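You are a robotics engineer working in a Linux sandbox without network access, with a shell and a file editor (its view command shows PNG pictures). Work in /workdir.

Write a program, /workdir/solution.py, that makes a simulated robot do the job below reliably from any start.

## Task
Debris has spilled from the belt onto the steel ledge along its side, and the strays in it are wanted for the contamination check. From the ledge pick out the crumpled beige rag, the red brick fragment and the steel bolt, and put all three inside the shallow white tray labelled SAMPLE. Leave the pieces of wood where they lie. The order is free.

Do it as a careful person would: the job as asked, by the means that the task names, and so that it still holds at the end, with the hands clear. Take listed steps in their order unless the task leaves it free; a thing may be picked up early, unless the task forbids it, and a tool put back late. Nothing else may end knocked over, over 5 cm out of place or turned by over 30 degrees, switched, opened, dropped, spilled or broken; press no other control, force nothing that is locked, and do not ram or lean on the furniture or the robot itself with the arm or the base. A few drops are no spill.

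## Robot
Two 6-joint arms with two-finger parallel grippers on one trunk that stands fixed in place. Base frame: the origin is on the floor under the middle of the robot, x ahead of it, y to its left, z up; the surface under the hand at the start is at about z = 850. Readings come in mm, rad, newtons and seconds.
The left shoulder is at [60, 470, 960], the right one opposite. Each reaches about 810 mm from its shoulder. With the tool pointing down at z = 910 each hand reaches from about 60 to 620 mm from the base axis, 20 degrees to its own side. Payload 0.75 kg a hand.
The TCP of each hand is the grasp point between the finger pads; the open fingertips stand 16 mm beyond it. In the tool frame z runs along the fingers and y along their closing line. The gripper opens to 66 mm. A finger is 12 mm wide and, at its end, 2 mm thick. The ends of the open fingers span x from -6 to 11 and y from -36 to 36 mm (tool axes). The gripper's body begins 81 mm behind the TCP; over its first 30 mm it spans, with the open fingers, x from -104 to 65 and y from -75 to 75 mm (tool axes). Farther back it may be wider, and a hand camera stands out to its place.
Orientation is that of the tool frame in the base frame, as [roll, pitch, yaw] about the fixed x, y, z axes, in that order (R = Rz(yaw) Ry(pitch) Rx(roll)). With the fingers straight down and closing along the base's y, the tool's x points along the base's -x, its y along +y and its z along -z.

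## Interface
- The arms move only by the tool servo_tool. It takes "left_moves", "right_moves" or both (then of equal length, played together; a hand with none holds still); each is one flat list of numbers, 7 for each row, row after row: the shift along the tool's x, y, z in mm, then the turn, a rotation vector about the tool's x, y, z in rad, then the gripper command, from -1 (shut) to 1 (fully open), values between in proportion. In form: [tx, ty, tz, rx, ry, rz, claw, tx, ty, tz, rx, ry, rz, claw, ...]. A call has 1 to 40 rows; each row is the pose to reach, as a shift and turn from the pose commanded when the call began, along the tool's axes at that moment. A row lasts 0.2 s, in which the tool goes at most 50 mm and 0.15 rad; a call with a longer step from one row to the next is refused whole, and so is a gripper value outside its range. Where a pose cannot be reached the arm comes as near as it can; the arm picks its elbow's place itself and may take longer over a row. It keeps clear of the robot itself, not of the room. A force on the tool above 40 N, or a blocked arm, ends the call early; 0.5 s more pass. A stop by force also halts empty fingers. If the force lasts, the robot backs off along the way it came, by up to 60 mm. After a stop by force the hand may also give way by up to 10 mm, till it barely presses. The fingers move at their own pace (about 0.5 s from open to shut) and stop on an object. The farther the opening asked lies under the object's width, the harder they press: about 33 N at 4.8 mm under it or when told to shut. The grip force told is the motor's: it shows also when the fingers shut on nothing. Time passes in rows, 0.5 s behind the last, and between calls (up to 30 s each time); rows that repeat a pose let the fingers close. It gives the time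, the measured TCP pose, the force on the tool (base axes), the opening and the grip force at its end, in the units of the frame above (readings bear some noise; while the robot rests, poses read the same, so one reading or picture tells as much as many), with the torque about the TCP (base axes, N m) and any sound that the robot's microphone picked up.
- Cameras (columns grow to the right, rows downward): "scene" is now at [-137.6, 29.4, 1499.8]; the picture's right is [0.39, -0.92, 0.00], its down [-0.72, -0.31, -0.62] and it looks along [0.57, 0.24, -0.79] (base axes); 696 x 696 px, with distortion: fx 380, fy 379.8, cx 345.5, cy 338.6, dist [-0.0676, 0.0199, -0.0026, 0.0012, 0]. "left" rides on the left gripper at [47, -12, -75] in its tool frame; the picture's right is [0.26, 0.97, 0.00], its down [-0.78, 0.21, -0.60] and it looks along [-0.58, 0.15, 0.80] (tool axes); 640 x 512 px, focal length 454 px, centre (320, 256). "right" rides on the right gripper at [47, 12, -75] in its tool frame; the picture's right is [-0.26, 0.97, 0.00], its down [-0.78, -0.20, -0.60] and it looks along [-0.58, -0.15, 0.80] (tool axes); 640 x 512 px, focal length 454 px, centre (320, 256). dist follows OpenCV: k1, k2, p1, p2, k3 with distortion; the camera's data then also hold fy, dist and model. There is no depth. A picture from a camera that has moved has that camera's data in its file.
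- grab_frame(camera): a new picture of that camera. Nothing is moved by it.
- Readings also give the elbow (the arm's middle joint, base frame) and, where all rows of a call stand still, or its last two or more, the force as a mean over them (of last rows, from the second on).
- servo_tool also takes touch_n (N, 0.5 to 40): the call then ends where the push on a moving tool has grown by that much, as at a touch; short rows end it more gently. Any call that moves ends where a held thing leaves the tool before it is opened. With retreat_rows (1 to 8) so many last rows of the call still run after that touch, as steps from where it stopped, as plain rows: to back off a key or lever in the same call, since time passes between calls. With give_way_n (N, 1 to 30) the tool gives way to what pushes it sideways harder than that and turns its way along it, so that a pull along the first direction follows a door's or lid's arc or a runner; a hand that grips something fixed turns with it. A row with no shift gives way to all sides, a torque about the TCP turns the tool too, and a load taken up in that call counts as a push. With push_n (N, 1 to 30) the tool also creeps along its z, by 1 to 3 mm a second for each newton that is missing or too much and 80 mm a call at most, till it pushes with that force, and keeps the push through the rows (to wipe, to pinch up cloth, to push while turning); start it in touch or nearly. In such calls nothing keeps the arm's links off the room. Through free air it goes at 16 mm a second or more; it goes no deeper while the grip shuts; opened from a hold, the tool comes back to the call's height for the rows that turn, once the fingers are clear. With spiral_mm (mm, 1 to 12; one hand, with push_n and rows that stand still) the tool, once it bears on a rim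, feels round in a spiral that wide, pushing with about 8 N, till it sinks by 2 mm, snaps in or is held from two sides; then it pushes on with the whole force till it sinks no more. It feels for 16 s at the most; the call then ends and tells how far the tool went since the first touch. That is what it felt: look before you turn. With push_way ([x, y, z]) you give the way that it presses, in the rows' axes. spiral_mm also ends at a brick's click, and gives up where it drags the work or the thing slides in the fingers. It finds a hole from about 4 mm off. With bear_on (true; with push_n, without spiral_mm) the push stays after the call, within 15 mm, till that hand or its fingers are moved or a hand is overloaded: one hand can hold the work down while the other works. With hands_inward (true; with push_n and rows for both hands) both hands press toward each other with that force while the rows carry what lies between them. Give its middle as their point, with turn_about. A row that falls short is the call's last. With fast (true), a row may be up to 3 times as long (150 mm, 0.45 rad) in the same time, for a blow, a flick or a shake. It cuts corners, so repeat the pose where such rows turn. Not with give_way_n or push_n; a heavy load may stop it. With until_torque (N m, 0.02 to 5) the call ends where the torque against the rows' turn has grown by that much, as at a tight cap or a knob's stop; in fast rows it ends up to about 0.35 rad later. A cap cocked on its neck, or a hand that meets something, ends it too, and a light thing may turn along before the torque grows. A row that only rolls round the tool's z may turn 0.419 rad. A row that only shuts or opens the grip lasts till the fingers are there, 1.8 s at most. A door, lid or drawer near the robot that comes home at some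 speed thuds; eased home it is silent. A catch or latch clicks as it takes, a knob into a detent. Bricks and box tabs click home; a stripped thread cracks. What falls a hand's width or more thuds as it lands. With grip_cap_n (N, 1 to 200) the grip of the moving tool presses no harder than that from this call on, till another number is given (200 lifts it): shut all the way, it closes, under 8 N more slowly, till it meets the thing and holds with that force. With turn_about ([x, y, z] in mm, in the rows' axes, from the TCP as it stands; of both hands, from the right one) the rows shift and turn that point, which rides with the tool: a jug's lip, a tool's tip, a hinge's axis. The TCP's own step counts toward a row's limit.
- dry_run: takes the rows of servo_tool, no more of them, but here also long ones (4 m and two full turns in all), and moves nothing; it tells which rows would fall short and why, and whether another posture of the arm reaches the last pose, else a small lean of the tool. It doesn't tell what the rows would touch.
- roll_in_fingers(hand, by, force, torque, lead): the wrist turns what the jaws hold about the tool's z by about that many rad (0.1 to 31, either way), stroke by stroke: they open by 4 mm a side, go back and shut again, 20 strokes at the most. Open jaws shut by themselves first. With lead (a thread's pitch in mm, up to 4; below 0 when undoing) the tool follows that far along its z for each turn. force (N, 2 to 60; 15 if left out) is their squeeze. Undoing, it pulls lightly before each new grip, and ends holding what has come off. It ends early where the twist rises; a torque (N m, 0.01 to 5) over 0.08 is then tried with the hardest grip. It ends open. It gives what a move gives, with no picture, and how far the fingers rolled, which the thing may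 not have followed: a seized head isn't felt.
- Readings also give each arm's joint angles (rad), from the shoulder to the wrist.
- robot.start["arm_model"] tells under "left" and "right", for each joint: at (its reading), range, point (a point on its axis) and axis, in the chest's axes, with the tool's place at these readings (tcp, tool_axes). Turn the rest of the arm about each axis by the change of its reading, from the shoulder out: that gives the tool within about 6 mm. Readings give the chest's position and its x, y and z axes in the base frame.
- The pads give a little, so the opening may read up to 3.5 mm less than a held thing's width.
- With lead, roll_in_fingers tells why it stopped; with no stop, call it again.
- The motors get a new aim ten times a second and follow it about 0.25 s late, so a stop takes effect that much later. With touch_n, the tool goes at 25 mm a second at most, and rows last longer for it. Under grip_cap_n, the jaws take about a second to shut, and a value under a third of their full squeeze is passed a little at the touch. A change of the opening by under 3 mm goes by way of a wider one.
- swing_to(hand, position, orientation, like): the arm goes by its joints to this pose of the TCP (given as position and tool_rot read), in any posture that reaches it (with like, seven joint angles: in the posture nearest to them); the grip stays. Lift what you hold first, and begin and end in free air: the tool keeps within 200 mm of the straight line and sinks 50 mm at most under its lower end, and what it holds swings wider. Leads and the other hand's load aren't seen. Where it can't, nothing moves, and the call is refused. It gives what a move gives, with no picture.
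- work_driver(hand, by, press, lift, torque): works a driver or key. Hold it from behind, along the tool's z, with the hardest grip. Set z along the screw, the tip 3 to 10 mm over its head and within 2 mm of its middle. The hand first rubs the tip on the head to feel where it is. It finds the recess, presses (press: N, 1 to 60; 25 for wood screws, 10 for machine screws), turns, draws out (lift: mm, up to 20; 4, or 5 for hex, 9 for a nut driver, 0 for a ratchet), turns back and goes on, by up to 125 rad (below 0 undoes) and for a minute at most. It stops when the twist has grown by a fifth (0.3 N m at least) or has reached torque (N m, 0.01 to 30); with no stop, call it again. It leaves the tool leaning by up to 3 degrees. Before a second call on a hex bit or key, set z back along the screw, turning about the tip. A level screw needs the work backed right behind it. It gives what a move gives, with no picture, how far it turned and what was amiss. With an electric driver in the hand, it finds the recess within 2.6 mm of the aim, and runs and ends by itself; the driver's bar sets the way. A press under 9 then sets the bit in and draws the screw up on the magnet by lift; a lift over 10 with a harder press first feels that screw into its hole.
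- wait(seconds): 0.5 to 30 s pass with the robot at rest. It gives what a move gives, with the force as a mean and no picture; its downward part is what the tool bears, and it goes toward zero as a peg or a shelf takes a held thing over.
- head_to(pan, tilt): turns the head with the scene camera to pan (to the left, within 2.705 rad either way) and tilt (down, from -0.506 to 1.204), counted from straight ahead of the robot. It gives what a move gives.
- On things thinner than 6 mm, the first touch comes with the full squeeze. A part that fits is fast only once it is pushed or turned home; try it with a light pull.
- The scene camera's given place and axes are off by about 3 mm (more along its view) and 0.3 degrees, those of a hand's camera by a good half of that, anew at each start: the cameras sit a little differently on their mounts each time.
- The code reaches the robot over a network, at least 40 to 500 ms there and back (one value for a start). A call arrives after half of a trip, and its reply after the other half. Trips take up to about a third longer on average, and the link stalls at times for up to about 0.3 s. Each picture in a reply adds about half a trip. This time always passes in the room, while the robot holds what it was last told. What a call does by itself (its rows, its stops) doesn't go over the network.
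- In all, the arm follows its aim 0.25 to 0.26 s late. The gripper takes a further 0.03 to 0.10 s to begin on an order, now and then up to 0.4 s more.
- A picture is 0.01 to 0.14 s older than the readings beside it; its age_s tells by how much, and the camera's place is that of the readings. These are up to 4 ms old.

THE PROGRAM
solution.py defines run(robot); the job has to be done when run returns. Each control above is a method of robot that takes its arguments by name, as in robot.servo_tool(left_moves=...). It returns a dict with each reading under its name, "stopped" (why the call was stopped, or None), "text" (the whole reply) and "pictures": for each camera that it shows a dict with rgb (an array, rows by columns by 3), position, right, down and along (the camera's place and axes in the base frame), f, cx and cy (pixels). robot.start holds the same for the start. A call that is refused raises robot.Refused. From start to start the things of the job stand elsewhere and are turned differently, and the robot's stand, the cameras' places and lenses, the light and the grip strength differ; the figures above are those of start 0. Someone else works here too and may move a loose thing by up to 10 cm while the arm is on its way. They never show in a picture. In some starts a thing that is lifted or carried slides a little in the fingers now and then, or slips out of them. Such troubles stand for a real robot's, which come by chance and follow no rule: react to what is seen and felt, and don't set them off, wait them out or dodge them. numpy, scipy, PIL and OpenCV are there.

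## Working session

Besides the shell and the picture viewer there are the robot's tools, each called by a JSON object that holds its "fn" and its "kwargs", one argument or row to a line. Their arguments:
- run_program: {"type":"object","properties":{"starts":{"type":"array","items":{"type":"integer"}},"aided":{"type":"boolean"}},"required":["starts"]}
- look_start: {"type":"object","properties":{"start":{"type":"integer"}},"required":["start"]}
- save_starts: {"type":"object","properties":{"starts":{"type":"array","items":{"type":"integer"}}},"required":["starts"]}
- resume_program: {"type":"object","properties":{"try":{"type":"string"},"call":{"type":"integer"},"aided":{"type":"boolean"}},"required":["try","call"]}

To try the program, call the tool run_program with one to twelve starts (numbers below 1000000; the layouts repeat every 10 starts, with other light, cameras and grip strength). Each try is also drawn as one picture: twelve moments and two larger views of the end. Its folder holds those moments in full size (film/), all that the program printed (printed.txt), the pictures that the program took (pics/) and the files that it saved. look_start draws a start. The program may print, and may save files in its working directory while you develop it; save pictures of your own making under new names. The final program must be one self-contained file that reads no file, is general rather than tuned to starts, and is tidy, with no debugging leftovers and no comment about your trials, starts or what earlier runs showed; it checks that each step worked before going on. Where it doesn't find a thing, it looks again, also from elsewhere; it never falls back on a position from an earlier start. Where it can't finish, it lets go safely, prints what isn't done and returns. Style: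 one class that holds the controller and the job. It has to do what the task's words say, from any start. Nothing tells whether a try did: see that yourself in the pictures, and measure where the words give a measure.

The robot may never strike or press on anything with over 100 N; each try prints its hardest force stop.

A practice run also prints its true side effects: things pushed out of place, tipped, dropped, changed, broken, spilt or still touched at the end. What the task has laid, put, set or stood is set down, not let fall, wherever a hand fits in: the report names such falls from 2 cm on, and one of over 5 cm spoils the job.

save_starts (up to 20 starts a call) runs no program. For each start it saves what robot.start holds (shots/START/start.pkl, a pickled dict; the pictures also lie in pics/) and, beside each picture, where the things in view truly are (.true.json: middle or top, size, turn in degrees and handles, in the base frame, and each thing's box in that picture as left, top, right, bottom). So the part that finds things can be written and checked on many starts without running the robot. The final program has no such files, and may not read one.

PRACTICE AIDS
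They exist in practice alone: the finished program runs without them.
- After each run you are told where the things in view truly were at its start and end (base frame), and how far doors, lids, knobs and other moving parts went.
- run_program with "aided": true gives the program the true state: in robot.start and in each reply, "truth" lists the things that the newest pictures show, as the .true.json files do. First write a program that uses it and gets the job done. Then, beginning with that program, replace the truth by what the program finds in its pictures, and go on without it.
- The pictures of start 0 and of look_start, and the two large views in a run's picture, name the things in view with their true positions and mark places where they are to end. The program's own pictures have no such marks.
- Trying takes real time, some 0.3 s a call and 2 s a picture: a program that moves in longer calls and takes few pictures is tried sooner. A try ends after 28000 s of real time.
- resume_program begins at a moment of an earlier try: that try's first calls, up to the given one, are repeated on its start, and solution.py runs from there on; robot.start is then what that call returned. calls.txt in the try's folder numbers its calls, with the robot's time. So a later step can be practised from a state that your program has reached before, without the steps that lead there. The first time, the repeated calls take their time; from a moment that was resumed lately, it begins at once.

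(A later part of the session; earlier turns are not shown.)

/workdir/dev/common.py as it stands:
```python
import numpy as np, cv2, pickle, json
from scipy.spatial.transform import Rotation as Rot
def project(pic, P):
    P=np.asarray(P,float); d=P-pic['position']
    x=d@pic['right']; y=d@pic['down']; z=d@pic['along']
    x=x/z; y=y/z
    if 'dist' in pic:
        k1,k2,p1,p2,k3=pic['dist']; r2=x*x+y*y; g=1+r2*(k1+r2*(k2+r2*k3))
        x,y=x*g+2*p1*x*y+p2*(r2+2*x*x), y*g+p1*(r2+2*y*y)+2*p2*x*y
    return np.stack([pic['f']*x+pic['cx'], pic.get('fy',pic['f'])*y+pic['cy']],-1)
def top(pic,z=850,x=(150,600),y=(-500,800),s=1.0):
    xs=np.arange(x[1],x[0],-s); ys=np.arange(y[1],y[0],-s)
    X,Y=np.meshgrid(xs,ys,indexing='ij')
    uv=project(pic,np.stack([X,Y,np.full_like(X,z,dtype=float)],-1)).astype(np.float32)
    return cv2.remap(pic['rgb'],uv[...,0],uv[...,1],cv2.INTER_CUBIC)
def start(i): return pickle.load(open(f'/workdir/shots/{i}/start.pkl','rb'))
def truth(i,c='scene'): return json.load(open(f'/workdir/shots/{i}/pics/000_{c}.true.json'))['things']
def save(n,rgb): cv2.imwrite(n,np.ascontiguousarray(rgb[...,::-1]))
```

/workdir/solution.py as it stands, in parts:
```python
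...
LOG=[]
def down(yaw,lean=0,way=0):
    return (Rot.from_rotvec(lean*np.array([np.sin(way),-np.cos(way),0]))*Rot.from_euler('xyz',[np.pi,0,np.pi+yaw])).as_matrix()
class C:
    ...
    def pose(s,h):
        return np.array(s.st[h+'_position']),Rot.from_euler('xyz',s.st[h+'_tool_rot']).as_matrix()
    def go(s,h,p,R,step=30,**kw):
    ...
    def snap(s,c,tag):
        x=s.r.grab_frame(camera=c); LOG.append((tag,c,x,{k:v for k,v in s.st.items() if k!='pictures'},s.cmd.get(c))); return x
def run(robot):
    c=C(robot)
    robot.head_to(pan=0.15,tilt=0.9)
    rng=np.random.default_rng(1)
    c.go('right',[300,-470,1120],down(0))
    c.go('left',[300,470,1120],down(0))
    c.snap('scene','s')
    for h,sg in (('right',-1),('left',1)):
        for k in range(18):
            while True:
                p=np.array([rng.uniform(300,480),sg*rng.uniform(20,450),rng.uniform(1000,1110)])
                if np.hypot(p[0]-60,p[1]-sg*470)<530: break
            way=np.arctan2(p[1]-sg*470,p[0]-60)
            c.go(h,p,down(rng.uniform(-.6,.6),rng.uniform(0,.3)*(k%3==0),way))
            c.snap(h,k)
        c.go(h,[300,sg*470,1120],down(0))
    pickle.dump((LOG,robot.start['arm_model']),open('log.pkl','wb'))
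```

```bash
cd /workdir/dev; head -14 ../runs/003_start6/printed.txt; cat > ba.py <<'EOF'
from common import *
import sys
from scipy.optimize import least_squares
from scipy.sparse import lil_matrix
def fk(m,q):
    R=np.eye(3); t=np.zeros(3)
    for i in range(7):
        a=np.array(m['axis'][i]); 
        if not a.any(): continue
        Ri=Rot.from_rotvec(a/np.linalg.norm(a)*(q[i]-m['at'][i])).as_matrix(); p=np.array(m['point'][i])
        t=t+R@(p-Ri@p); R=R@Ri
    return R@np.array(m['tcp'])+t+[0,0,960], R@np.array(m['tool_axes']).T
def camR(p): return np.stack([p['right'],p['down'],p['along']],1)
def solve(run,h):
    L,M=pickle.load(open(f'../runs/{run}/log.pkl','rb'))
    V=[(x['pictures'][c],st) for tag,c,x,st,cmd in L if c==h]
    G=np.array([cv2.cvtColor(p['rgb'],cv2.COLOR_RGB2GRAY) for p,_ in V])
    mask=cv2.erode((np.percentile(G,90,axis=0)>70).astype(np.uint8),np.ones((15,15)))
    sift=cv2.SIFT_create(1500)
    K=[sift.detectAndCompute(g,mask) for g in G]
    bf=cv2.BFMatcher(); pairs=[]
    for i in range(len(V)):
        for j in range(i):
            m=[a for a,b in bf.knnMatch(K[i][1],K[j][1],k=2) if a.distance<.65*b.distance]
            if len(m)<20: continue
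            a=np.array([K[i][0][x.queryIdx].pt for x in m]); b=np.array([K[j][0][x.trainIdx].pt for x in m])
            F,ok=cv2.findFundamentalMat(a,b,cv2.FM_RANSAC,1.0)
            if F is None or ok.sum()<15: continue
            pairs+=[((i,x.queryIdx),(j,x.trainIdx)) for x,o in zip(m,ok.ravel()) if o]
    par={}
    def find(a):
        while par.setdefault(a,a)!=a: a=par[a]
        return a
    for a,b in pairs: par[find(a)]=find(b)
    tr={}
    for a in list(par): tr.setdefault(find(a),[]).append(a)
    tr=[t for t in tr.values() if len(t)>=4 and len({a[0] for a in t})==len(t)]
    tr=sorted(tr,key=lambda t:-len(t))[:500]
    ci=np.array([a[0] for t in tr for a in t]); pi=np.array([k for k,t in enumerate(tr) for a in t]); uv=np.array([K[a[0]][0][a[1]].pt for t in tr for a in t])
    C=np.array([p['position'] for p,_ in V]); Rc=np.array([camR(p) for p,_ in V]); T=np.array([st[h+'_position'] for _,st in V])
    f=V[0][0]['f']; ray=np.c_[(uv-[319.5,255.5])/f,np.ones(len(uv))]
    d=np.einsum('nij,nj->ni',Rc[ci],ray); X=C[ci]+d*((855-C[ci,2])/d[:,2])[:,None]
    P=np.array([X[pi==k].mean(0) for k in range(len(tr))]); n=len(V)
    def cams(x):
        e=x[:6*n].reshape(n,6); dR=Rot.from_rotvec(e[:,3:]/100).as_matrix()
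        return T+e[:,:3]+np.einsum('nij,nj->ni',dR,C-T), dR@Rc, e
    def res(x):
        c,R,e=cams(x); Q=x[6*n:].reshape(-1,3)
        y=np.einsum('nji,nj->ni',R[ci],Q[pi]-c[ci])
        return np.r_[((y[:,:2]/y[:,2:]-ray[:,:2])*f).ravel(), (e[:,:3]/8).ravel()]
    S=lil_matrix((2*len(ci)+3*n,6*n+3*len(P)))
    for k in range(len(ci)):
        S[2*k:2*k+2,6*ci[k]:6*ci[k]+6]=1; S[2*k:2*k+2,6*n+3*pi[k]:6*n+3*pi[k]+3]=1
    for k in range(n): S[2*len(ci)+3*k:2*len(ci)+3*k+3,6*k:6*k+3]=1
    x=np.r_[np.zeros(6*n),P.ravel()]
    from scipy.optimize._numdiff import approx_derivative,group_columns
    g=group_columns(S)
    import scipy.sparse as sp, scipy.sparse.linalg as sl
    for it in range(40):
        r=res(x); J=approx_derivative(res,x,method='2-point',sparsity=(S,g))
        w=1/np.sqrt(1+(r/(max(.5,10-it)))**2); w[-3*n:]=1
        Jw=sp.diags(w)@J; x=x-sl.spsolve((Jw.T@Jw+1e-5*sp.eye(len(x))).tocsc(),Jw.T@(w*r))
    r=res(x); c,R,e=cams(x); Q=x[6*n:].reshape(-1,3)
    print(run,h,'tracks',len(tr),'med res',np.median(abs(r)),'z pct',np.percentile(Q[:,2],[5,25,50,75,95]).round())
    out=[]
    for k,(p,st) in enumerate(V):
        Rt=Rot.from_euler('xyz',st[h+'_tool_rot']).as_matrix(); q=st[h+'_joint angles']
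        pf,Rf=fk(M[h],q)
        print(k,(ci==k).sum(),T[k].round(),'dp',e[k,:3].round(1),'rot base',np.degrees(e[k,3:]/100).round(1),'tool',np.degrees(Rt.T@e[k,3:]/100).round(1),'fk',(pf-T[k]).round(1))
        out.append((q,T[k],Rt,e[k,:3],e[k,3:]/100,(ci==k).sum(),st))
    pickle.dump((out,M[h],Q),open(f'ba_{run}_{h}.pkl','wb'))
if __name__=='__main__':
    for h in ('right','left'): solve(sys.argv[1],h)
EOF
python3 ba.py 003_start6;  python3 ba.py 003_start4 | grep -E 'tracks|^[0-5] '
```

```text
go right [ 300. -470. 1120.] err [ 3.1 -0.1 -1.6] [-0.09  0.92 -0.09] F [11.6, -0.6, 7.8] None
go left [ 300.  470. 1120.] err [ 3.5 -2.1 -3.5] [-0.32  0.52 -0.2 ] F [12.0, -0.4, 7.8] None
go right [ 392. -429. 1016.] err [-0.1 -2.   4.2] [-0.03 -0.38 -0.67] F [2.2, -1.6, 6.8] None
go right [ 376. -376. 1045.] err [-1.7 -3.5 -2.1] [-0.25 -0.24  0.12] F [-12.9, -4.5, -7.5] None
go right [ 436. -251. 1036.] err [ 0.2 -2.9 -0.3] [-0.25 -0.09 -0.43] F [-15.1, -9.8, -8.0] None
go right [ 382.  -78. 1044.] err [ 1.5 -1.4 -2.8] [-0.69  0.1   0.22] F [-14.7, -19.3, -10.2] None
go right [ 435. -141. 1053.] err [-1.1  1.3 -2.1] [-0.7  -0.04 -0.24] F [-20.2, -16.9, -12.3] None
go right [ 430. -253. 1030.] err [  2.4   2.4 -11.7] [-1.23  1.15  0.62] F [17.9, 10.5, 4.8] None
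go right [ 393.  -70. 1069.] err [ 1.2 -2.9 -3.4] [-0.73 -0.06 -0.5 ] F [-15.1, -17.8, -12.2] None
go right [ 453. -275. 1029.] err [  2.4   2.8 -12.4] [-0.99  1.2  -0.07] F [18.9, 10.3, 4.5] None
go right [ 392. -344. 1016.] err [ 2.8  3.5 -7.3] [-0.79  1.1  -0.05] F [14.4, 5.9, 3.2] None
go right [ 442. -102. 1088.] err [ -2.5 -17.1  -9.8] [-0.98  0.43  2.91] F [-7.5, -7.7, -3.5] None
go right [ 454. -390. 1096.] err [ 12.2 -12.4 -14.4] [-0.48  1.5   2.6 ] F [20.8, 3.4, 8.4] None
go right [ 301. -298. 1079.] err [  9.7 -24.2  -7.4] [-0.95  0.89  2.64] F [11.0, 6.8, 7.1] None
003_start6 right tracks 500 med res 0.1147778614439571 z pct [852. 853. 856. 871. 902.]
0 225 [ 392. -431. 1020.] dp [-1.7 -0.1  0.7] rot base [-6.6 -1.   5.8] tool [ 5.6  2.1 -6.4] fk [ 0.2 -0.2  0.1]
1 249 [ 374. -379. 1043.] dp [ 0.  -1.6  0.2] rot base [-6.1 -2.1  5.2] tool [ 6.2 -1.8 -5.2] fk [-0.   0.1  0.3]
2 244 [ 436. -254. 1036.] dp [0.  0.7 0.3] rot base [-5.3 -3.4  4.6] tool [ 6.2 -1.5 -4.6] fk [-0.3  0.1  0.1]
3 86 [ 383.  -79. 1042.] dp [0.8 1.2 0.6] rot base [-3.8 -5.3  3.5] tool [ 1.7 -6.  -3.9] fk [-0.3  0.1 -0.3]
4 112 [ 434. -139. 1051.] dp [-0.6  1.9 -0. ] rot base [-4.4 -4.3  3.1] tool [ 6.  -1.3 -3.1] fk [-0.1 -0.1  0.2]
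5 144 [ 433. -250. 1019.] dp [-0.7  0.6  0.3] rot base [-5.4 -3.5  5.1] tool [ 3.6 -5.5 -4.9] fk [ 0.   0.1 -0.2]
6 43 [ 394.  -73. 1065.] dp [1.1 1.2 0.2] rot base [-3.9 -5.4  3.1] tool [ 4.9 -3.5 -4.2] fk [-0.1  0.2  0.2]
7 255 [ 456. -272. 1016.] dp [-1.   1.2  0.2] rot base [-5.5 -3.1  5. ] tool [ 6.4 -0.7 -4.8] fk [ 0.1  0.2 -0.5]
8 293 [ 395. -340. 1009.] dp [ 0.4 -0.3  0.8] rot base [-5.7 -2.5  5.8] tool [ 6.4 -0.2 -5.7] fk [-0.1  0.6 -0.1]
9 111 [ 439. -120. 1078.] dp [-4.5  1.7 -2.3] rot base [-3.7 -3.9  1.1] tool [ 2.3 -4.9 -1.1] fk [ 0.1  0.3 -0.1]
10 122 [ 466. -403. 1082.] dp [-3.8  0.9 -1.5] rot base [-6.2 -1.3  3.8] tool [ 6.3 -1.3 -3.7] fk [-0.  -0.2 -0.4]
11 268 [ 311. -322. 1072.] dp [ 4.6 -1.6  0. ] rot base [-5.2 -3.6  4.6] tool [ 6.4 -1.  -4.5] fk [ 0.1  0.  -0.3]
12 246 [ 339. -317. 1083.] dp [ 3.5 -1.5 -0.8] rot base [-5.5 -3.4  4.3] tool [ 6.4  0.3 -4.5] fk [-0.1  0.1  0.2]
13 197 [ 395. -422. 1046.] dp [-2.1 -1.4 -0.2] rot base [-6.4 -1.2  5.1] tool [ 6.4 -0.1 -5.1] fk [ 0.3 -0.  -0.2]
14 188 [ 430. -431. 1086.] dp [-2.9 -0.6 -1.2] rot base [-6.3 -0.9  4. ] tool [ 6.   2.3 -4. ] fk [ 0.4 -0.4 -0.1]
15 271 [ 354. -370. 1017.] dp [ 1.5 -1.4  0.8] rot base [-5.9 -2.3  5.8] tool [ 6.4  0.4 -5.8] fk [ 0.2  0.3 -0.2]
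16 231 [ 362. -338. 1015.] dp [ 1.6 -1.4  0.9] rot base [-5.6 -2.8  5.8] tool [ 5.4 -3.3 -5.8] fk [-0.2 -0.3  0.1]
17 148 [ 347. -224. 1004.] dp [3.8 0.5 1.1] rot base [-4.4 -4.4  5.8] tool [ 5.2 -3.5 -5.8] fk [-0.1 -0.   0.1]
003_start6 left tracks 500 med res 0.10358334887612924 z pct [849. 850. 851. 853. 868.]
0 187 [ 426.  305. 1049.] dp [ 0.7 -0.   0.6] rot base [-1.9 -1.7  5.8] tool [ 1.8 -1.6 -5.9] fk [0.3 0.1 0.5]
1 265 [ 444.  167. 1062.] dp [-1.5  1.2 -1.1] rot base [-1.7 -1.7  6.1] tool [ 0.9 -2.2 -6.1] fk [ 0.1 -0.2 -0.4]
2 126 [348. 129. 995.] dp [-0.6 -0.3  0.9] rot base [-2.  -1.5  6. ] tool [ 1.6 -1.9 -6. ] fk [-0.3  0.1 -0.1]
3 208 [ 378.  304. 1045.] dp [ 0.5 -0.3  1.1] rot base [-2.4 -1.5  5.7] tool [ 1.4 -2.  -5.8] fk [-0.   0.3 -0.3]
4 316 [ 428.  179. 1051.] dp [-1.1  0.5 -0.8] rot base [-1.7 -1.8  6. ] tool [ 1.3 -2.  -6. ] fk [ 0.2  0.3 -0.1]
5 171 [ 341.  140. 1023.] dp [-0.6 -0.7  0.3] rot base [-2.  -1.6  6. ] tool [ 1.7 -1.9 -6. ] fk [-0.1  0.2 -0.7]
6 115 [ 472.  351. 1081.] dp [-0.   0.8 -0.4] rot base [-1.6 -2.   5.8] tool [ 1.3 -2.  -5.9] fk [ 0.3 -0.3  0.4]
7 195 [ 465.  318. 1056.] dp [-1.3  1.3 -1.1] rot base [-0.9 -1.9  6. ] tool [-0.2 -2.2 -6. ] fk [ 0.1  0.  -0.3]
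8 178 [ 338.   79. 1057.] dp [ 0.3 -0.2  0.2] rot base [-2.2 -1.4  6. ] tool [ 2.5 -0.6 -6. ] fk [-0.2 -0.2 -0.5]
9 167 [ 440.  245. 1007.] dp [ 0.4 -0.2  0.8] rot base [-1.7 -1.8  5.9] tool [ 2.1 -1.2 -5.9] fk [ 0.1 -0.1  0.3]
10 83 [ 356.  380. 1009.] dp [ 1.8 -0.1  0. ] rot base [-0.6 -2.3  5.8] tool [ 1.2 -2.  -5.8] fk [0.3 0.3 0.3]
11 254 [ 370.  124. 1094.] dp [-0.6  0.5 -1.2] rot base [-2.1 -1.5  6.1] tool [ 1.8 -1.7 -6.1] fk [-0.1 -0.2 -0.5]
12 229 [ 413.  316. 1050.] dp [-0.3  0.5  0.1] rot base [-1.5 -1.8  5.9] tool [ 0.5 -2.2 -5.9] fk [ 0.2 -0.1 -0.4]
13 298 [ 436.  178. 1072.] dp [-1.   0.5 -1.1] rot base [-1.7 -1.8  6.1] tool [ 1.3 -2.  -6.1] fk [-0.2 -0.4  0.1]
14 250 [ 465.  153. 1083.] dp [ 1.3 -1.2  1.4] rot base [-1.7 -1.8  6.2] tool [ 1.5 -2.  -6.2] fk [0.2 0.1 0.1]
15 148 [ 405.  373. 1061.] dp [-0.2  0.8  0.6] rot base [-1.8 -1.7  5.8] tool [ 0.3 -2.2 -5.9] fk [ 0.3 -0.4  0.5]
16 222 [ 294.  227. 1040.] dp [ 0.7 -1.6 -0.3] rot base [-2.  -1.6  5.9] tool [ 1.9 -1.7 -5.9] fk [-0.4 -0.5  0.1]
17 147 [ 333.  270. 1040.] dp [ 1.5 -1.4  0. ] rot base [-1.6 -2.   5.9] tool [ 2.1 -1.4 -5.9] fk [-0.2 -0.7 -0. ]
003_start4 right tracks 500 med res 0.11568292919385056 z pct [849. 850. 860. 867. 897.]
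0 206 [ 392. -430. 1022.] dp [ 0.6  0.2 -0.2] rot base [2.1 0.2 0. ] tool [-1.9 -0.9  0.2] fk [-0.2 -0.2 -0.5]
1 259 [ 375. -379. 1045.] dp [0.5 0.7 0.1] rot base [2.2 0.6 0.2] tool [-2.2  0.4 -0.2] fk [ 0.3 -0.3  0.3]
2 274 [ 433. -253. 1035.] dp [-0.5 -0.3 -0.2] rot base [2.  1.1 0.3] tool [-2.3  0.4 -0.4] fk [-0.1  0.3  0.1]
3 123 [ 382.  -80. 1042.] dp [ 0.5 -0.4 -0.1] rot base [1.4 1.7 0.6] tool [-0.7  2.1 -0.5] fk [0.2 0.  0.1]
4 105 [ 434. -140. 1052.] dp [-0.7 -0.8 -0.1] rot base [1.7 1.5 0.8] tool [-2.2  0.3 -0.8] fk [-0.   0.1  0. ]
5 173 [ 432. -250. 1019.] dp [ 1.2 -0.2  0.1] rot base [2.  1.2 0.2] tool [-1.4  1.8 -0.3] fk [-0.2 -0.1 -0.3]
003_start4 left tracks 500 med res 0.1083449295190511 z pct [840. 844. 846. 849. 857.]
0 159 [ 427.  302. 1047.] dp [ 0.3  0.5 -0.3] rot base [-2.  -0.2 -3.4] tool [2.2 1.1 3. ] fk [-0.1  0.   0.4]
1 236 [ 448.  170. 1061.] dp [-0.7  1.  -3.7] rot base [-2.9  0.9 -4. ] tool [ 3.1 -0.1  4. ] fk [-0.2 -0.2  0.7]
2 92 [347. 131. 996.] dp [-2.3  0.1 -0.5] rot base [-3.   1.7 -3.3] tool [3.2 0.7 3.4] fk [-0.1 -0.2 -0.1]
3 193 [ 377.  303. 1046.] dp [ 0.3 -0.9  1.8] rot base [-1.8 -0.1 -3.3] tool [2.4 0.5 2.8] fk [0.1 0.4 0.2]
4 287 [ 429.  180. 1050.] dp [-0.6  1.1 -3.2] rot base [-3.   0.9 -3.8] tool [3.1 0.5 3.8] fk [-0.  -0.   0.2]
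5 163 [ 339.  140. 1024.] dp [-1.6 -0.2 -0.6] rot base [-3.   1.7 -3.5] tool [3.2 0.9 3.6] fk [-0.2 -0.  -0.5]
```

```bash
cd /workdir/dev; cat > fitm.py <<'EOF'
from ba import *
J=[0,1,3,4,5,6]
for run in ('003_start6','003_start4'):
  for h in ('right','left'):
    out,m,Q=pickle.load(open(f'ba_{run}_{h}.pkl','rb'))
    def res(x):
        r=[]; G=Rot.from_rotvec(x[9:12]/100)
        for q,T,Rt,dp,dr,n,st in out:
            q=np.array(q); p0,R0=fk(m,q); d=np.zeros(7); d[J]=x[:6]/100
            p1,R1=fk(m,q+d)
            pm=G.apply((T+dp-[400,0,1000]))*(1+x[12]/100)+[400,0,1000]+x[6:9]; Rm=G*Rot.from_rotvec(dr)
            r+=list((p1-p0)-(pm-T))+list(np.degrees((Rot.from_matrix(R1@R0.T)*Rm.inv()).as_rotvec())*5)
        return np.r_[r,x[:6]/10,x[6:9]/10]
    r=least_squares(res,np.zeros(13),loss='soft_l1'); R=r.fun[:-9].reshape(-1,6)
    print(run,h,'offs deg',np.degrees(r.x[:6]/100).round(2),'gauge',r.x[6:].round(1),'rms',R[:,:3].std(0).round(2),(R[:,3:].std(0)/5).round(2))
    d=np.zeros(7); d[J]=r.x[:6]/100
    print(np.array([fk(m,np.array(o[0])+d)[0]-fk(m,o[0])[0] for o in out[:5]]).round(1).tolist())
    # friction
L,M=pickle.load(open(f'../runs/003_start6/log.pkl','rb'))
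print(M['right'])
for tag,c,x,st,cmd in L[1:10]+L[19:33]:
    m=M[c]; q=np.array(st[c+'_joint angles'])
    def f(d):
        e=np.zeros(7); e[J]=d; p,R=fk(m,q+e); return np.r_[p-cmd[0],200*Rot.from_matrix(R@cmd[1].T).as_rotvec()]
    d=least_squares(f,np.zeros(6)).x
    print(c,q[J].round(2),'cmd-q',np.degrees(d).round(2))
EOF
python3 fitm.py
```

```text
003_start6 right offs deg [ 2.42  0.14 -0.44 -6.67 -0.33 -2.94] gauge [ 2.   1.6  1.2 -0.2 -0.6  1.2  2. ] rms [0.43 0.33 0.31] [0.05 0.04 0.09]
[[5.0, -7.6, 3.1], [6.3, -7.7, 3.0], [5.4, -2.4, 2.7], [3.1, 1.2, 2.7], [2.9, 0.7, 2.5]]
003_start6 left offs deg [ 0.24 -0.22  0.15 -0.35 -2.67  5.89] gauge [ 5.7 -8.8  0.4  0.2 -0.8 -0.5  1.6] rms [0.79 0.56 0.61] [0.04 0.08 0.05]
[[7.3, -3.7, 2.6], [6.2, -5.9, 1.4], [5.0, -7.0, 1.0], [7.0, -4.0, 2.9], [6.2, -5.8, 1.4]]
003_start4 right offs deg [-0.83 -0.08  0.31  2.31 -0.23 -0.99] gauge [-0.1  0.3 -0.6  0.   0.1 -0.3 -0.6] rms [0.62 0.22 0.16] [0.02 0.03 0.05]
[[-0.9, 2.9, -1.1], [-1.4, 3.0, -1.0], [-1.2, 1.4, -0.9], [-0.6, 0.4, -0.8], [-0.4, 0.4, -0.8]]
003_start4 left offs deg [-0.81  0.31  0.32  2.37 -2.83 -4.6 ] gauge [  7.1 -11.1  -1.6  -0.5  -2.3  -0.3   1.7] rms [0.71 0.63 4.94] [0.59 0.71 0.06]
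[[7.3, -5.7, -2.0], [7.0, -6.8, -4.0], [4.3, -7.9, -4.1], [6.6, -6.4, -1.4], [6.5, -7.0, -3.9]]
{'at': [-0.00175, -0.33528, 0.0, 1.58441, 0.0014, 1.90171, 0.00122], 'range': [[-3.05433, 3.05433], [-1.81514, 1.22173], [0.0, 0.0], [0.03491, 3.10669], [-3.05433, 3.05433], [-1.8326, 2.19911], [-3.05433, 3.05433]], 'point': [[60.0, -470.0, -48.1], [60.0, -470.0, 0.0], [60.0, -470.0, 0.0], [17.5, -469.9, 302.9], [207.3, -470.3, 366.1], [302.2, -470.4, 397.7], [301.2, -470.3, 293.0]], 'axis': [[0.0, 0.0, 1.0], [0.0018, 1.0, 0.0], [0.0, 0.0, 0.0], [0.0018, 1.0, 0.0], [0.9487, -0.0017, 0.316], [0.0013, 1.0, 0.0013], [-0.0093, 0.0013, -1.0]], 'slides': [False, False, False, False, False, False, False], 'tcp': [300.4, -470.2, 198.0], 'tool_axes': [[-1.0, 0.0033, 0.0085], [0.0033, 1.0, 0.0013], [-0.0085, 0.0013, -1.0]]}
right [ 0.12 -0.14  1.86 -0.    1.31 -0.41] cmd-q [ 0.28  0.49  0.29  0.15 -0.28 -0.41]
right [ 0.28 -0.11  1.75 -0.    1.5   0.22] cmd-q [ 0.3   0.59 -0.99  0.3   0.59  0.34]
right [ 0.52  0.26  1.31 -0.    1.57  0.18] cmd-q [ 0.18  0.28 -0.45  0.3   0.13 -0.27]
right [ 0.88  0.5   0.91 -0.    1.66  1.23] cmd-q [ 0.06 -0.36  0.02  0.33 -0.23  0.3 ]
right [ 0.73  0.55  0.79 -0.01  1.8   0.15] cmd-q [-0.41 -0.31  0.15  0.58 -0.28 -0.51]
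right [ 0.54  0.28  1.34 -0.01  1.55  0.93] cmd-q [-0.32 -1.97  0.57  0.44 -0.26  0.28]
right [ 0.88  0.48  0.88 -0.01  1.61  0.55] cmd-q [ 0.05  0.15 -0.82  0.6   0.23 -0.33]
right [ 0.47  0.31  1.3  -0.    1.56  0.06] cmd-q [-0.33 -1.97  0.42  0.29 -0.04 -0.36]
right [ 0.37  0.03  1.71 -0.    1.43 -0.01] cmd-q [-0.61 -1.81  0.75  0.29 -0.24 -0.68]
left [0.42 0.02 1.6  0.01 1.34 0.86] cmd-q [ 0.59  1.07 -0.89 -0.65 -0.26  0.59]
left [0.67 0.5  0.84 0.   1.79 0.31] cmd-q [-0.08  0.45 -0.4  -0.1   0.21 -0.66]
left [0.87 0.33 1.34 0.   1.5  0.58] cmd-q [ 0.2  -2.06  0.54  0.02 -0.    0.12]
left [ 0.48 -0.15  1.81  0.    1.25  0.58] cmd-q [ 0.06 -1.33  0.47 -0.26 -0.26  0.34]
left [0.67 0.39 1.06 0.   1.68 0.51] cmd-q [ 0.04  1.12 -1.54  0.02  0.9  -0.21]
left [ 0.87  0.28  1.32 -0.    1.57  0.64] cmd-q [ 0.23 -2.25  0.92  0.14 -0.65  0.06]
left [0.28 0.13 1.35 0.01 1.5  0.59] cmd-q [-0.2  -0.05 -0.96 -0.38  0.34 -0.07]
left [ 0.35  0.25  1.25  0.01  1.63 -0.14] cmd-q [ 0.46  0.43 -0.45 -0.58  0.34 -0.07]
left [ 0.96  0.45  0.95 -0.    1.74  1.29] cmd-q [-0.04  0.5  -0.62  0.21  0.18  0.16]
left [0.53 0.22 1.46 0.   1.36 1.09] cmd-q [ 0.02 -1.51  0.48 -0.25 -0.42  0.25]
left [ 0.29 -0.14  1.9   0.01  1.39  0.56] cmd-q [-0.08 -1.26  0.4  -0.55  0.42  0.  ]
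left [0.84 0.42 0.87 0.   1.85 0.72] cmd-q [ 0.24  0.86 -1.17  0.03  0.38 -0.19]
left [0.41 0.02 1.58 0.   1.44 0.18] cmd-q [-0.32 -1.18  0.08  0.   -0.16 -0.49]
left [0.66 0.44 0.9  0.   1.79 0.52] cmd-q [ 0.29  0.8  -0.98 -0.09  0.49  0.37]
```

```bash
cd /workdir; python3 - <<'EOF'
s=open('solution.py').read()
s=s[:s.index('def run(robot)')]+'''
def run(robot):
    c=C(robot)
    robot.head_to(pan=0.0,tilt=0.8)
    c.go('left',[300,470,1120],down(0))
    cam=np.array([-135,0,1505.]); p=np.array([190,-10,1200.]); los=(p-cam)/np.linalg.norm(p-cam)
    z=np.array([0.05,1,0.]); z-=los*(z@los); z/=np.linalg.norm(z)
    for k,x in enumerate((los,np.cross(z,los))):
        R=np.stack([x,np.cross(z,x),z],1)
        try:
            c.st=robot.swing_to(hand='right',position=p.tolist(),orientation=Rot.from_matrix(R).as_euler('xyz').tolist())
        except robot.Refused as e: print(e)
        c.cmd['right']=(p,R)
        c.snap('scene','g')
    c.g['right']=-1; c.go('right',p,R);c.go('right',p,R); c.snap('right','shut'); print(c.st['right_opening'])
    for g in (-0.5,0,0.5):
        c.g['right']=g; c.go('right',p,R);c.go('right',p,R); c.snap('right','open'); print(g,c.st['right_opening'])
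    c.st=robot.swing_to(hand='right',position=[300,-470,1120],orientation=[np.pi,0,np.pi])
    robot.head_to(pan=0.55,tilt=0.85)
    c.snap('scene','r')
    c.go('left',[300,500,1060],down(0)); c.snap('left','r')
    c.go('left',[350,510,930],down(1.57)); c.snap('left','r')
    c.go('left',[350,510,850],down(1.57),step=5,touch_n=5); c.cmd['left']=(c.pose('left')[0],down(1.57))
    c.g['left']=-1; c.go('left',*c.cmd['left']); print(c.st['left_opening'],c.st['left_gripper_force']); c.snap('left','r')
    c.go('left',[350,510,1000],down(1.57)); c.snap('scene','r')
    c.go('left',[350,510,1130],down(1.57)); c.snap('scene','r'); c.snap('left','r'); print(c.st['left_opening'],c.st['left_gripper_force'])
    c.go('left',[350,220,1130],down(1.57)); c.snap('scene','r')
    c.go('left',[350,220,1000],down(1.57)); c.snap('scene','r')
    c.go('left',[350,220,900],down(1.57)); c.snap('scene','r')
    c.g['left']=1; c.go('left',[350,220,900],down(1.57))
    c.go('left',[350,220,1100],down(1.57)); c.snap('scene','r'); c.snap('left','r')
    pickle.dump((LOG,robot.start['arm_model']),open('log.pkl','wb'))
'''
open('solution.py','w').write(s)
EOF
```

```text
(no output)
```

{"fn": "run_program", "kwargs": {
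  "starts": [0],
  "aided": true
}}

```text
start 0: the program ran to its end; ended at 49 s after 43 calls; force stops 0; side effects: none; picture: runs/004_start0/film.png
truly, at the start (base frame, mm): brick fragment middle [257.0, -50.0, 859.0], turned 12.0 degrees; sample tray middle [350.0, 200.0, 887.0], turned -90.0 degrees; steel bolt middle [432.0, -69.0, 856.0], turned 156.0 degrees; rag middle [353.0, 498.0, 861.0], its own corners [[345.0, 525.0, 851.0], [293.0, 473.0, 851.0], [259.0, 443.0, 851.0], [485.0, 507.0, 851.0]], 46% lying open; pine sample middle [300.0, 660.0, 857.0], turned -90.0 degrees; plastic tray middle [355.0, -690.0, 887.0], turned -90.0 degrees; pine splinter middle [607.0, 428.0, 853.0], turned -48.0 degrees; pine splinter middle [608.0, 350.0, 853.0], turned -34.0 degrees; pine splinter middle [612.0, 488.0, 852.0], turned -66.0 degrees; weathered splinter middle [607.0, -371.0, 892.0], turned -127.0 degrees; pine splinter middle [654.0, 530.0, 852.0], turned -38.0 degrees; chipboard sample middle [301.0, -170.0, 857.0], turned -90.0 degrees; pine splinter middle [622.0, -472.0, 867.0], turned -3.0 degrees; plaster lump middle [624.0, 192.0, 856.0], turned -47.0 degrees; chipboard chip middle [598.0, -338.0, 868.0], turned -130.0 degrees; weathered wood sample middle [430.0, -180.0, 857.0], turned -90.0 degrees
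truly, at the end (base frame, mm): brick fragment middle [257.0, -50.0, 859.0], turned 12.0 degrees; sample tray middle [350.0, 200.0, 887.0], turned -90.0 degrees; steel bolt middle [432.0, -69.0, 856.0], turned 156.0 degrees; rag middle [347.0, 201.0, 865.0], its own corners [[377.0, 258.0, 854.0], [291.0, 185.0, 855.0], [253.0, 161.0, 855.0], [426.0, 208.0, 856.0]], 31% lying open; plastic tray middle [355.0, -690.0, 887.0], turned -90.0 degrees; plaster lump middle [624.0, 192.0, 856.0], turned -47.0 degrees; pine splinter middle [608.0, 350.0, 853.0], turned -34.0 degrees; weathered splinter middle [607.0, -371.0, 892.0], turned -127.0 degrees; chipboard sample middle [301.0, -170.0, 857.0], turned -90.0 degrees; plaster lump middle [648.0, 110.0, 855.0], turned -158.0 degrees; pine splinter middle [622.0, -472.0, 867.0], turned -3.0 degrees; chipboard chip middle [598.0, -338.0, 868.0], turned -130.0 degrees; weathered wood sample middle [430.0, -180.0, 857.0], turned -90.0 degrees; plaster lump middle [651.0, 50.0, 869.0], turned -149.0 degrees; pine splinter middle [607.0, 428.0, 853.0], turned -48.0 degrees; plaster lump middle [641.0, -10.0, 869.0], turned -62.0 degrees
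go left [ 300.  470. 1120.] err [ 0.6 -1.5  0.4] [-0.21  0.   -0.21] F [10.2, -1.5, 5.6] None
go right [ 190.  -10. 1200.] err [ 0.4  0.2 -2.8] [-0.4  -0.02  0.05] F [-3.7, -2.5, 2.7] None
go right [ 190.  -10. 1200.] err [ 0.4  0.2 -2.9] [-0.4  -0.08  0.11] F [-4.6, -1.7, 2.7] None
0.0
go right [ 190.  -10. 1200.] err [ 0.4  0.3 -3. ] [-0.4  -0.08  0.11] F [-0.1, -0.4, -0.7] None
go right [ 190.  -10. 1200.] err [ 0.4  0.3 -3. ] [-0.4  -0.08  0.11] F [0.7, -1.2, 0.1] None
-0.5 15.9
go right [ 190.  -10. 1200.] err [ 0.4  0.3 -3. ] [-0.4  -0.08  0.11] F [0.2, -0.2, -0.7] None
go right [ 190.  -10. 1200.] err [ 0.5  0.3 -3. ] [-0.4  -0.08  0.11] F [0.7, -0.5, 0.8] None
0 33.1
go right [ 190.  -10. 1200.] err [ 0.5  0.3 -3. ] [-0.4  -0.02  0.05] F [0.2, -0.2, -0.3] None
go right [ 190.  -10. 1200.] err [ 0.5  0.3 -3. ] [-0.4  -0.02  0.05] F [0.4, -0.2, -0.1] None
0.5 48.9
go left [ 300.  500. 1060.] err [0.5 0.8 0.2] [-0.21  0.29 -0.09] F [8.8, 0.8, 6.4] None
go left [350. 510. 930.] err [1.7 0.  3.6] [-0.29 -0.38 -0.19] F [0.7, 0.2, 6.0] None
go left [350. 510. 850.] err [ 4.  -0.3 20.7] [-0.12 -0.61 -0.02] F [-1.5, 0.1, -0.3] stopped in row 16 (left hand): the force on the tool changed by as much as was asked; the commanded pose now lies on the row's line, as far along as the tool got
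go left [354. 510. 871.] err [-1.8 -0.4  0.5] [-0.57 -0.09 -0.02] F [-0.1, -0.9, -0.3] None
5.1 6.3
go left [ 350.  510. 1000.] err [-3.4 -1.3 -6.9] [-0.46  1.01 -0.08] F [0.7, 0.4, -8.8] None
go left [ 350.  510. 1130.] err [-3.9  0.5 -2.8] [-0.4   0.03  0.03] F [-7.0, -0.8, -9.0] None
4.6 5.3
go left [ 350.  220. 1130.] err [-4.8  0.3 -0.1] [ 0.17 -0.26 -0.14] F [-10.4, 10.2, -11.7] None
go left [ 350.  220. 1000.] err [-0.9 -0.2  2.3] [0.57 0.09 0.09] F [7.7, -6.4, 5.2] None
go left [350. 220. 900.] err [-3.2  1.   5.9] [ 0.11 -0.61 -0.08] F [2.9, -1.1, 5.7] None
go left [350. 220. 900.] err [-2.9  0.8  4.1] [-0.   -0.49  0.03] F [1.5, -1.4, 5.5] None
go left [ 350.  220. 1100.] err [ -4.1  -1.7 -11.3] [ 0.98  0.72 -0.13] F [-2.3, 2.2, -8.6] None
```

```bash
cd /workdir/dev; python3 -c "
from common import *
L,M=pickle.load(open('../runs/004_start0/log.pkl','rb'))
ims=[]
for k,(tag,c,x,st,cmd) in enumerate(L[:2]):
    p=x['pictures'][c]; R=Rot.from_euler('xyz',st['right_tool_rot']).as_matrix(); T=np.array(st['right_position'])
    a=np.arange(-130,130,1/2.5); z=np.arange(-200,40,1/2.5); A,Z=np.meshgrid(a,z)
    P=T+A[...,None]*R[:,1-k]+Z[...,None]*R[:,2]
    uv=project(p,P).astype(np.float32); im=cv2.remap(p['rgb'],uv[...,0],uv[...,1],cv2.INTER_CUBIC)
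    im=(255*(im/255.)**.6).astype(np.uint8)
    for v in range(-120,130,20): cv2.line(im,(int((v+130)*2.5),0),(int((v+130)*2.5),600),(0,200,0) if v else (255,0,0),1); cv2.putText(im,str(v),(int((v+130)*2.5),595),0,.4,(0,0,255))
    for v in range(-200,40,20): cv2.line(im,(0,int((v+200)*2.5)),(650,int((v+200)*2.5)),(0,200,0) if v else (255,0,0),1); cv2.putText(im,str(v),(0,int((v+200)*2.5)),0,.4,(0,0,255))
    ims.append(im)
save('/tmp/a.png',np.hstack(ims))
S=[cv2.resize(x['pictures'][c]['rgb'][130:450,140:540],(480,384),interpolation=cv2.INTER_CUBIC) for tag,c,x,st,cmd in L[2:] if c=='scene']
Hh=[cv2.resize(x['pictures'][c]['rgb'],(480,384)) for tag,c,x,st,cmd in L[2:] if c!='scene']
A=S[1:]+[Hh[0]]+Hh[4:]
save('/tmp/b.png',np.vstack([np.hstack(A[i:i+4]) for i in (0,4,8)]))
"
```

```text
(no output)
```

View /tmp/a.png

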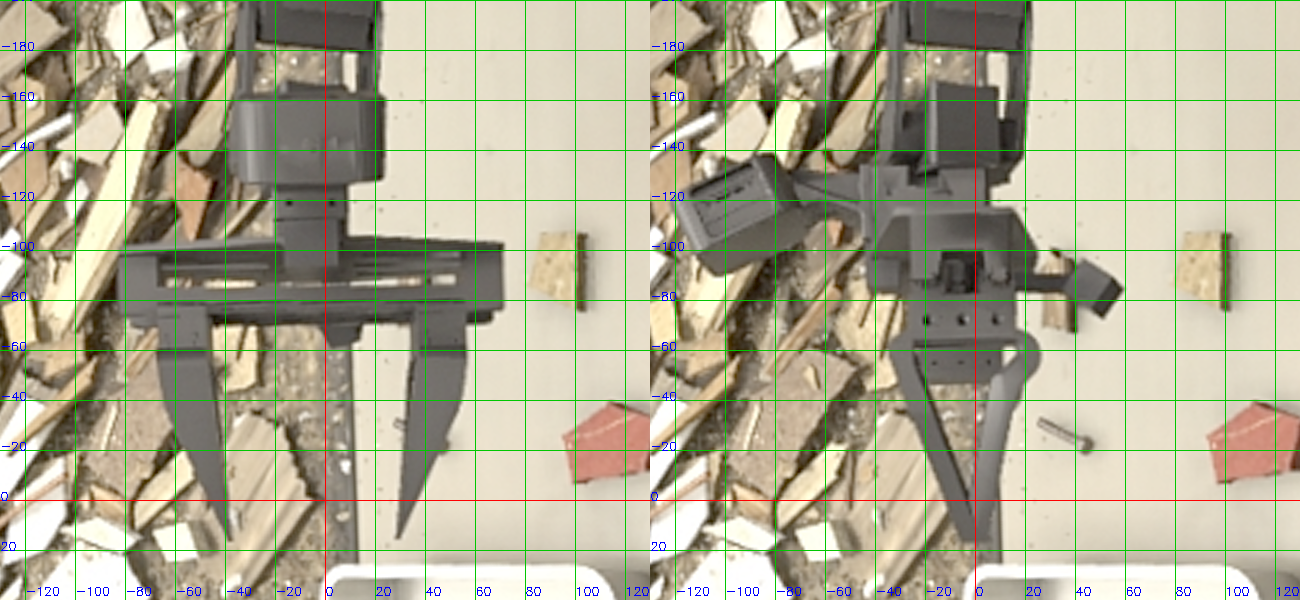

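View /tmp/b.png

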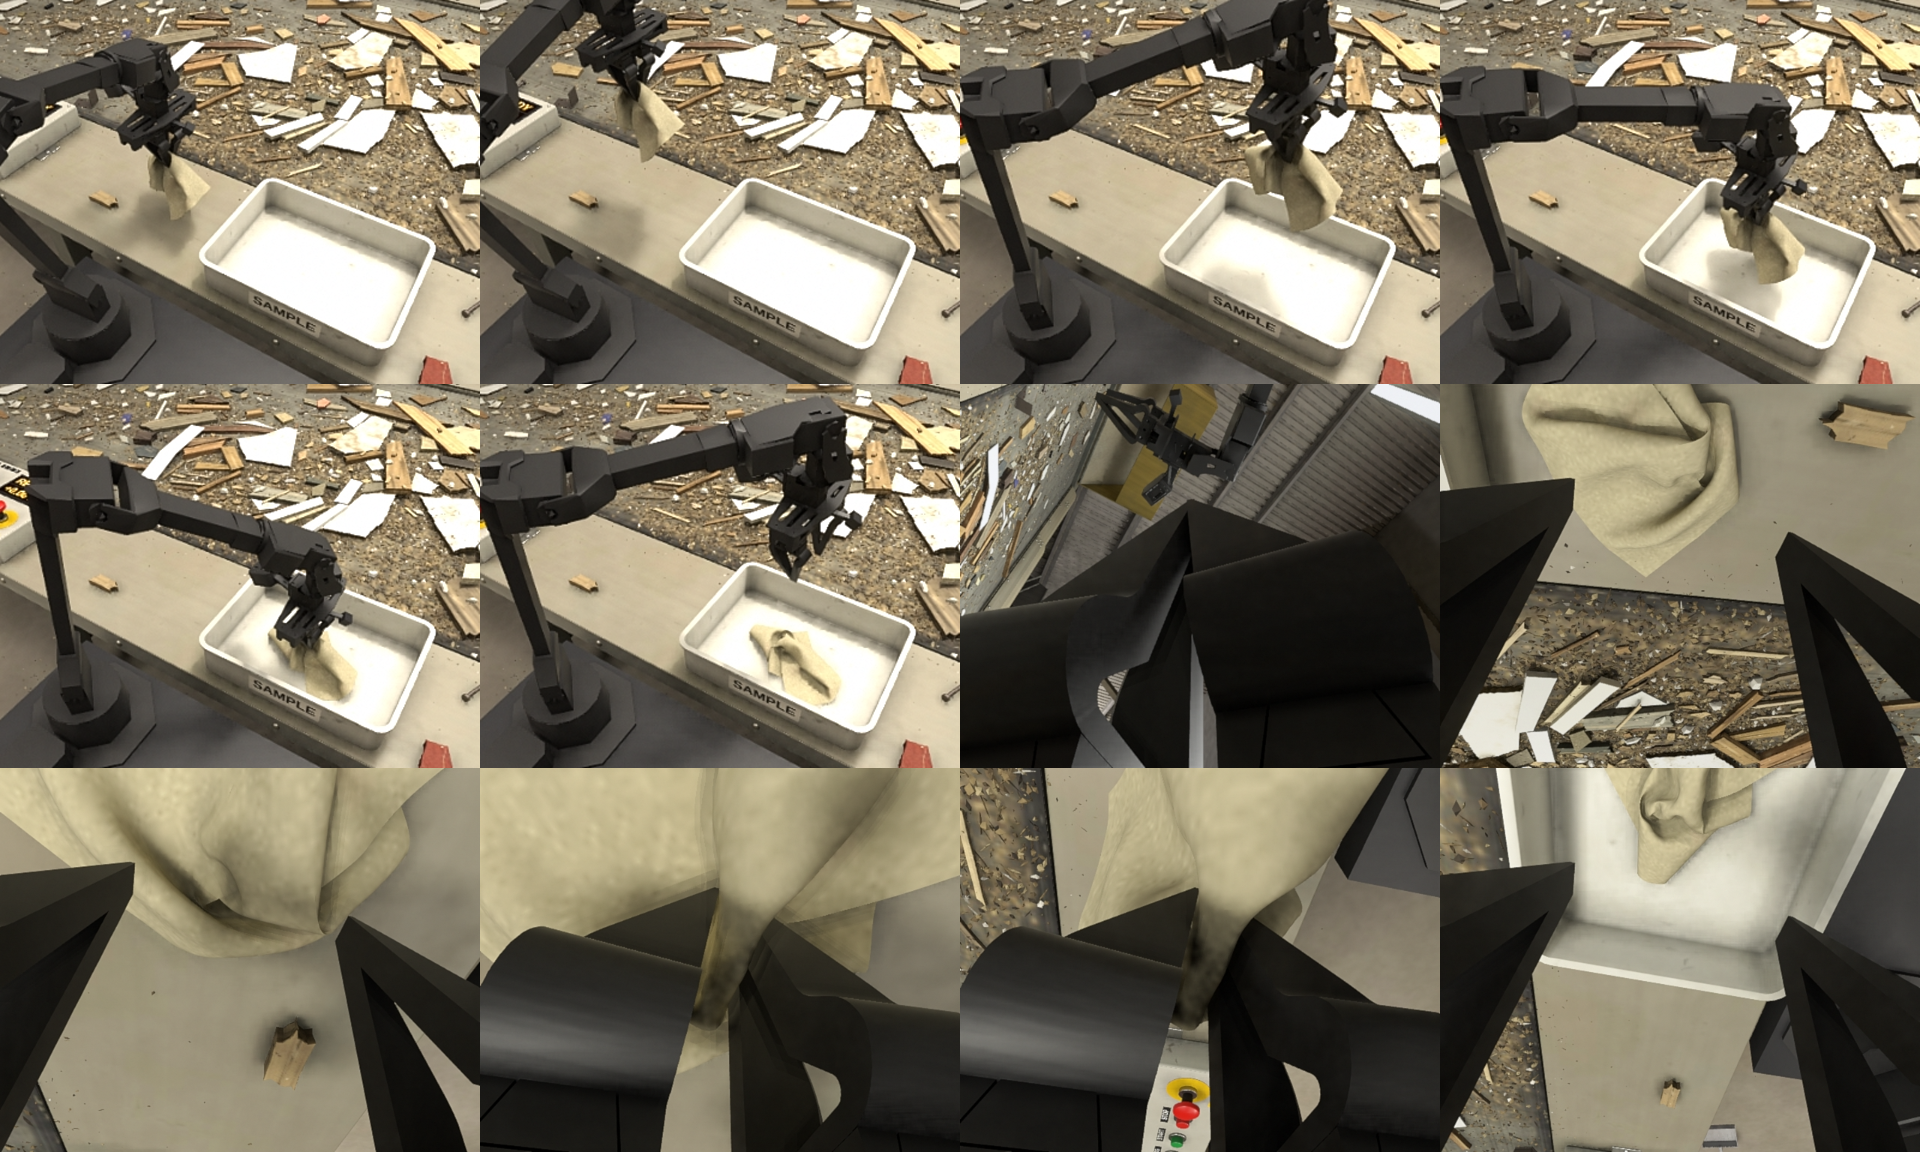

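{"fn": "save_starts", "kwargs": {
  "starts": [20,21,22,23,24,25,26,27,28,29,30,31,32,33,34,35,36,37,38,39]
}}

```text
shots/20: start.pkl, pics/000_scene.true.json, pics/000_right.true.json, pics/000_left.true.json
shots/21: start.pkl, pics/000_scene.true.json, pics/000_right.true.json, pics/000_left.true.json
shots/22: start.pkl, pics/000_scene.true.json, pics/000_right.true.json, pics/000_left.true.json
shots/23: start.pkl, pics/000_scene.true.json, pics/000_right.true.json, pics/000_left.true.json
shots/24: start.pkl, pics/000_scene.true.json, pics/000_right.true.json, pics/000_left.true.json
shots/25: start.pkl, pics/000_scene.true.json, pics/000_right.true.json, pics/000_left.true.json
shots/26: start.pkl, pics/000_scene.true.json, pics/000_right.true.json, pics/000_left.true.json
shots/27: start.pkl, pics/000_scene.true.json, pics/000_right.true.json, pics/000_left.true.json
shots/28: start.pkl, pics/000_scene.true.json, pics/000_right.true.json, pics/000_left.true.json
shots/29: start.pkl, pics/000_scene.true.json, pics/000_right.true.json, pics/000_left.true.json
shots/30: start.pkl, pics/000_scene.true.json, pics/000_right.true.json, pics/000_left.true.json
shots/31: start.pkl, pics/000_scene.true.json, pics/000_right.true.json, pics/000_left.true.json
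shots/32: start.pkl, pics/000_scene.true.json, pics/000_right.true.json, pics/000_left.true.json
shots/33: start.pkl, pics/000_scene.true.json, pics/000_right.true.json, pics/000_left.true.json
shots/34: start.pkl, pics/000_scene.true.json, pics/000_right.true.json, pics/000_left.true.json
shots/35: start.pkl, pics/000_scene.true.json, pics/000_right.true.json, pics/000_left.true.json
shots/36: start.pkl, pics/000_scene.true.json, pics/000_right.true.json, pics/000_left.true.json
shots/37: start.pkl, pics/000_scene.true.json, pics/000_right.true.json, pics/000_left.true.json
shots/38: start.pkl, pics/000_scene.true.json, pics/000_right.true.json, pics/000_left.true.json
shots/39: start.pkl, pics/000_scene.true.json, pics/000_right.true.json, pics/000_left.true.json
```

{"fn": "save_starts", "kwargs": {
  "starts": [40,41,42,43,44,45,46,47,48,49,50,51,52,53,54,55,56,57,58,59]
}}

```text
shots/40: start.pkl, pics/000_scene.true.json, pics/000_right.true.json, pics/000_left.true.json
shots/41: start.pkl, pics/000_scene.true.json, pics/000_right.true.json, pics/000_left.true.json
shots/42: start.pkl, pics/000_scene.true.json, pics/000_right.true.json, pics/000_left.true.json
shots/43: start.pkl, pics/000_scene.true.json, pics/000_right.true.json, pics/000_left.true.json
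shots/44: start.pkl, pics/000_scene.true.json, pics/000_right.true.json, pics/000_left.true.json
shots/45: start.pkl, pics/000_scene.true.json, pics/000_right.true.json, pics/000_left.true.json
shots/46: start.pkl, pics/000_scene.true.json, pics/000_right.true.json, pics/000_left.true.json
shots/47: start.pkl, pics/000_scene.true.json, pics/000_right.true.json, pics/000_left.true.json
shots/48: start.pkl, pics/000_scene.true.json, pics/000_right.true.json, pics/000_left.true.json
shots/49: start.pkl, pics/000_scene.true.json, pics/000_right.true.json, pics/000_left.true.json
shots/50: start.pkl, pics/000_scene.true.json, pics/000_right.true.json, pics/000_left.true.json
shots/51: start.pkl, pics/000_scene.true.json, pics/000_right.true.json, pics/000_left.true.json
shots/52: start.pkl, pics/000_scene.true.json, pics/000_right.true.json, pics/000_left.true.json
shots/53: start.pkl, pics/000_scene.true.json, pics/000_right.true.json, pics/000_left.true.json
shots/54: start.pkl, pics/000_scene.true.json, pics/000_right.true.json, pics/000_left.true.json
shots/55: start.pkl, pics/000_scene.true.json, pics/000_right.true.json, pics/000_left.true.json
shots/56: start.pkl, pics/000_scene.true.json, pics/000_right.true.json, pics/000_left.true.json
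shots/57: start.pkl, pics/000_scene.true.json, pics/000_right.true.json, pics/000_left.true.json
shots/58: start.pkl, pics/000_scene.true.json, pics/000_right.true.json, pics/000_left.true.json
shots/59: start.pkl, pics/000_scene.true.json, pics/000_right.true.json, pics/000_left.true.json
```

```bash
cd /workdir/dev; python3 -c "
from common import *
rows=[]
st=[]
for i in range(60):
    p=start(i)['pictures']['scene']; im=top(p,x=(150,600),y=(-600,900)).astype(float)
    led=np.median(im[110:360].reshape(-1,3),0); st.append((led.mean(),np.log(led[0]/led[2]),i,p['f']))
st=np.array(st); print(st[:,:2].min(0),st[:,:2].max(0),st[:,3].min(),st[:,3].max())
sel=[st[st[:,0].argmin(),2],st[st[:,0].argmax(),2],st[st[:,1].argmin(),2],st[st[:,1].argmax(),2]]; print(sel)
for i in sel:
    p=start(int(i))['pictures']['scene']; im=top(p,x=(150,600),y=(-600,900))
    l=np.log(cv2.GaussianBlur(im.astype(np.float32),(0,0),2)+8); c=l[...,2]-(l[...,0]+l[...,1])/2
    c-=np.median(c[110:360])
    v=cv2.applyColorMap(np.clip(128-c*128/0.25,0,255).astype(np.uint8),cv2.COLORMAP_JET)[...,::-1]
    rows.append(cv2.resize(np.hstack([im,v]),None,fx=.6,fy=.6,interpolation=cv2.INTER_AREA))
save('/tmp/a.png',np.vstack(rows))
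"
```

```text
[1.19666667e+02 6.41245282e-02] [188.           0.32277339] 287.3 395.5
[np.float64(56.0), np.float64(0.0), np.float64(19.0), np.float64(26.0)]
```

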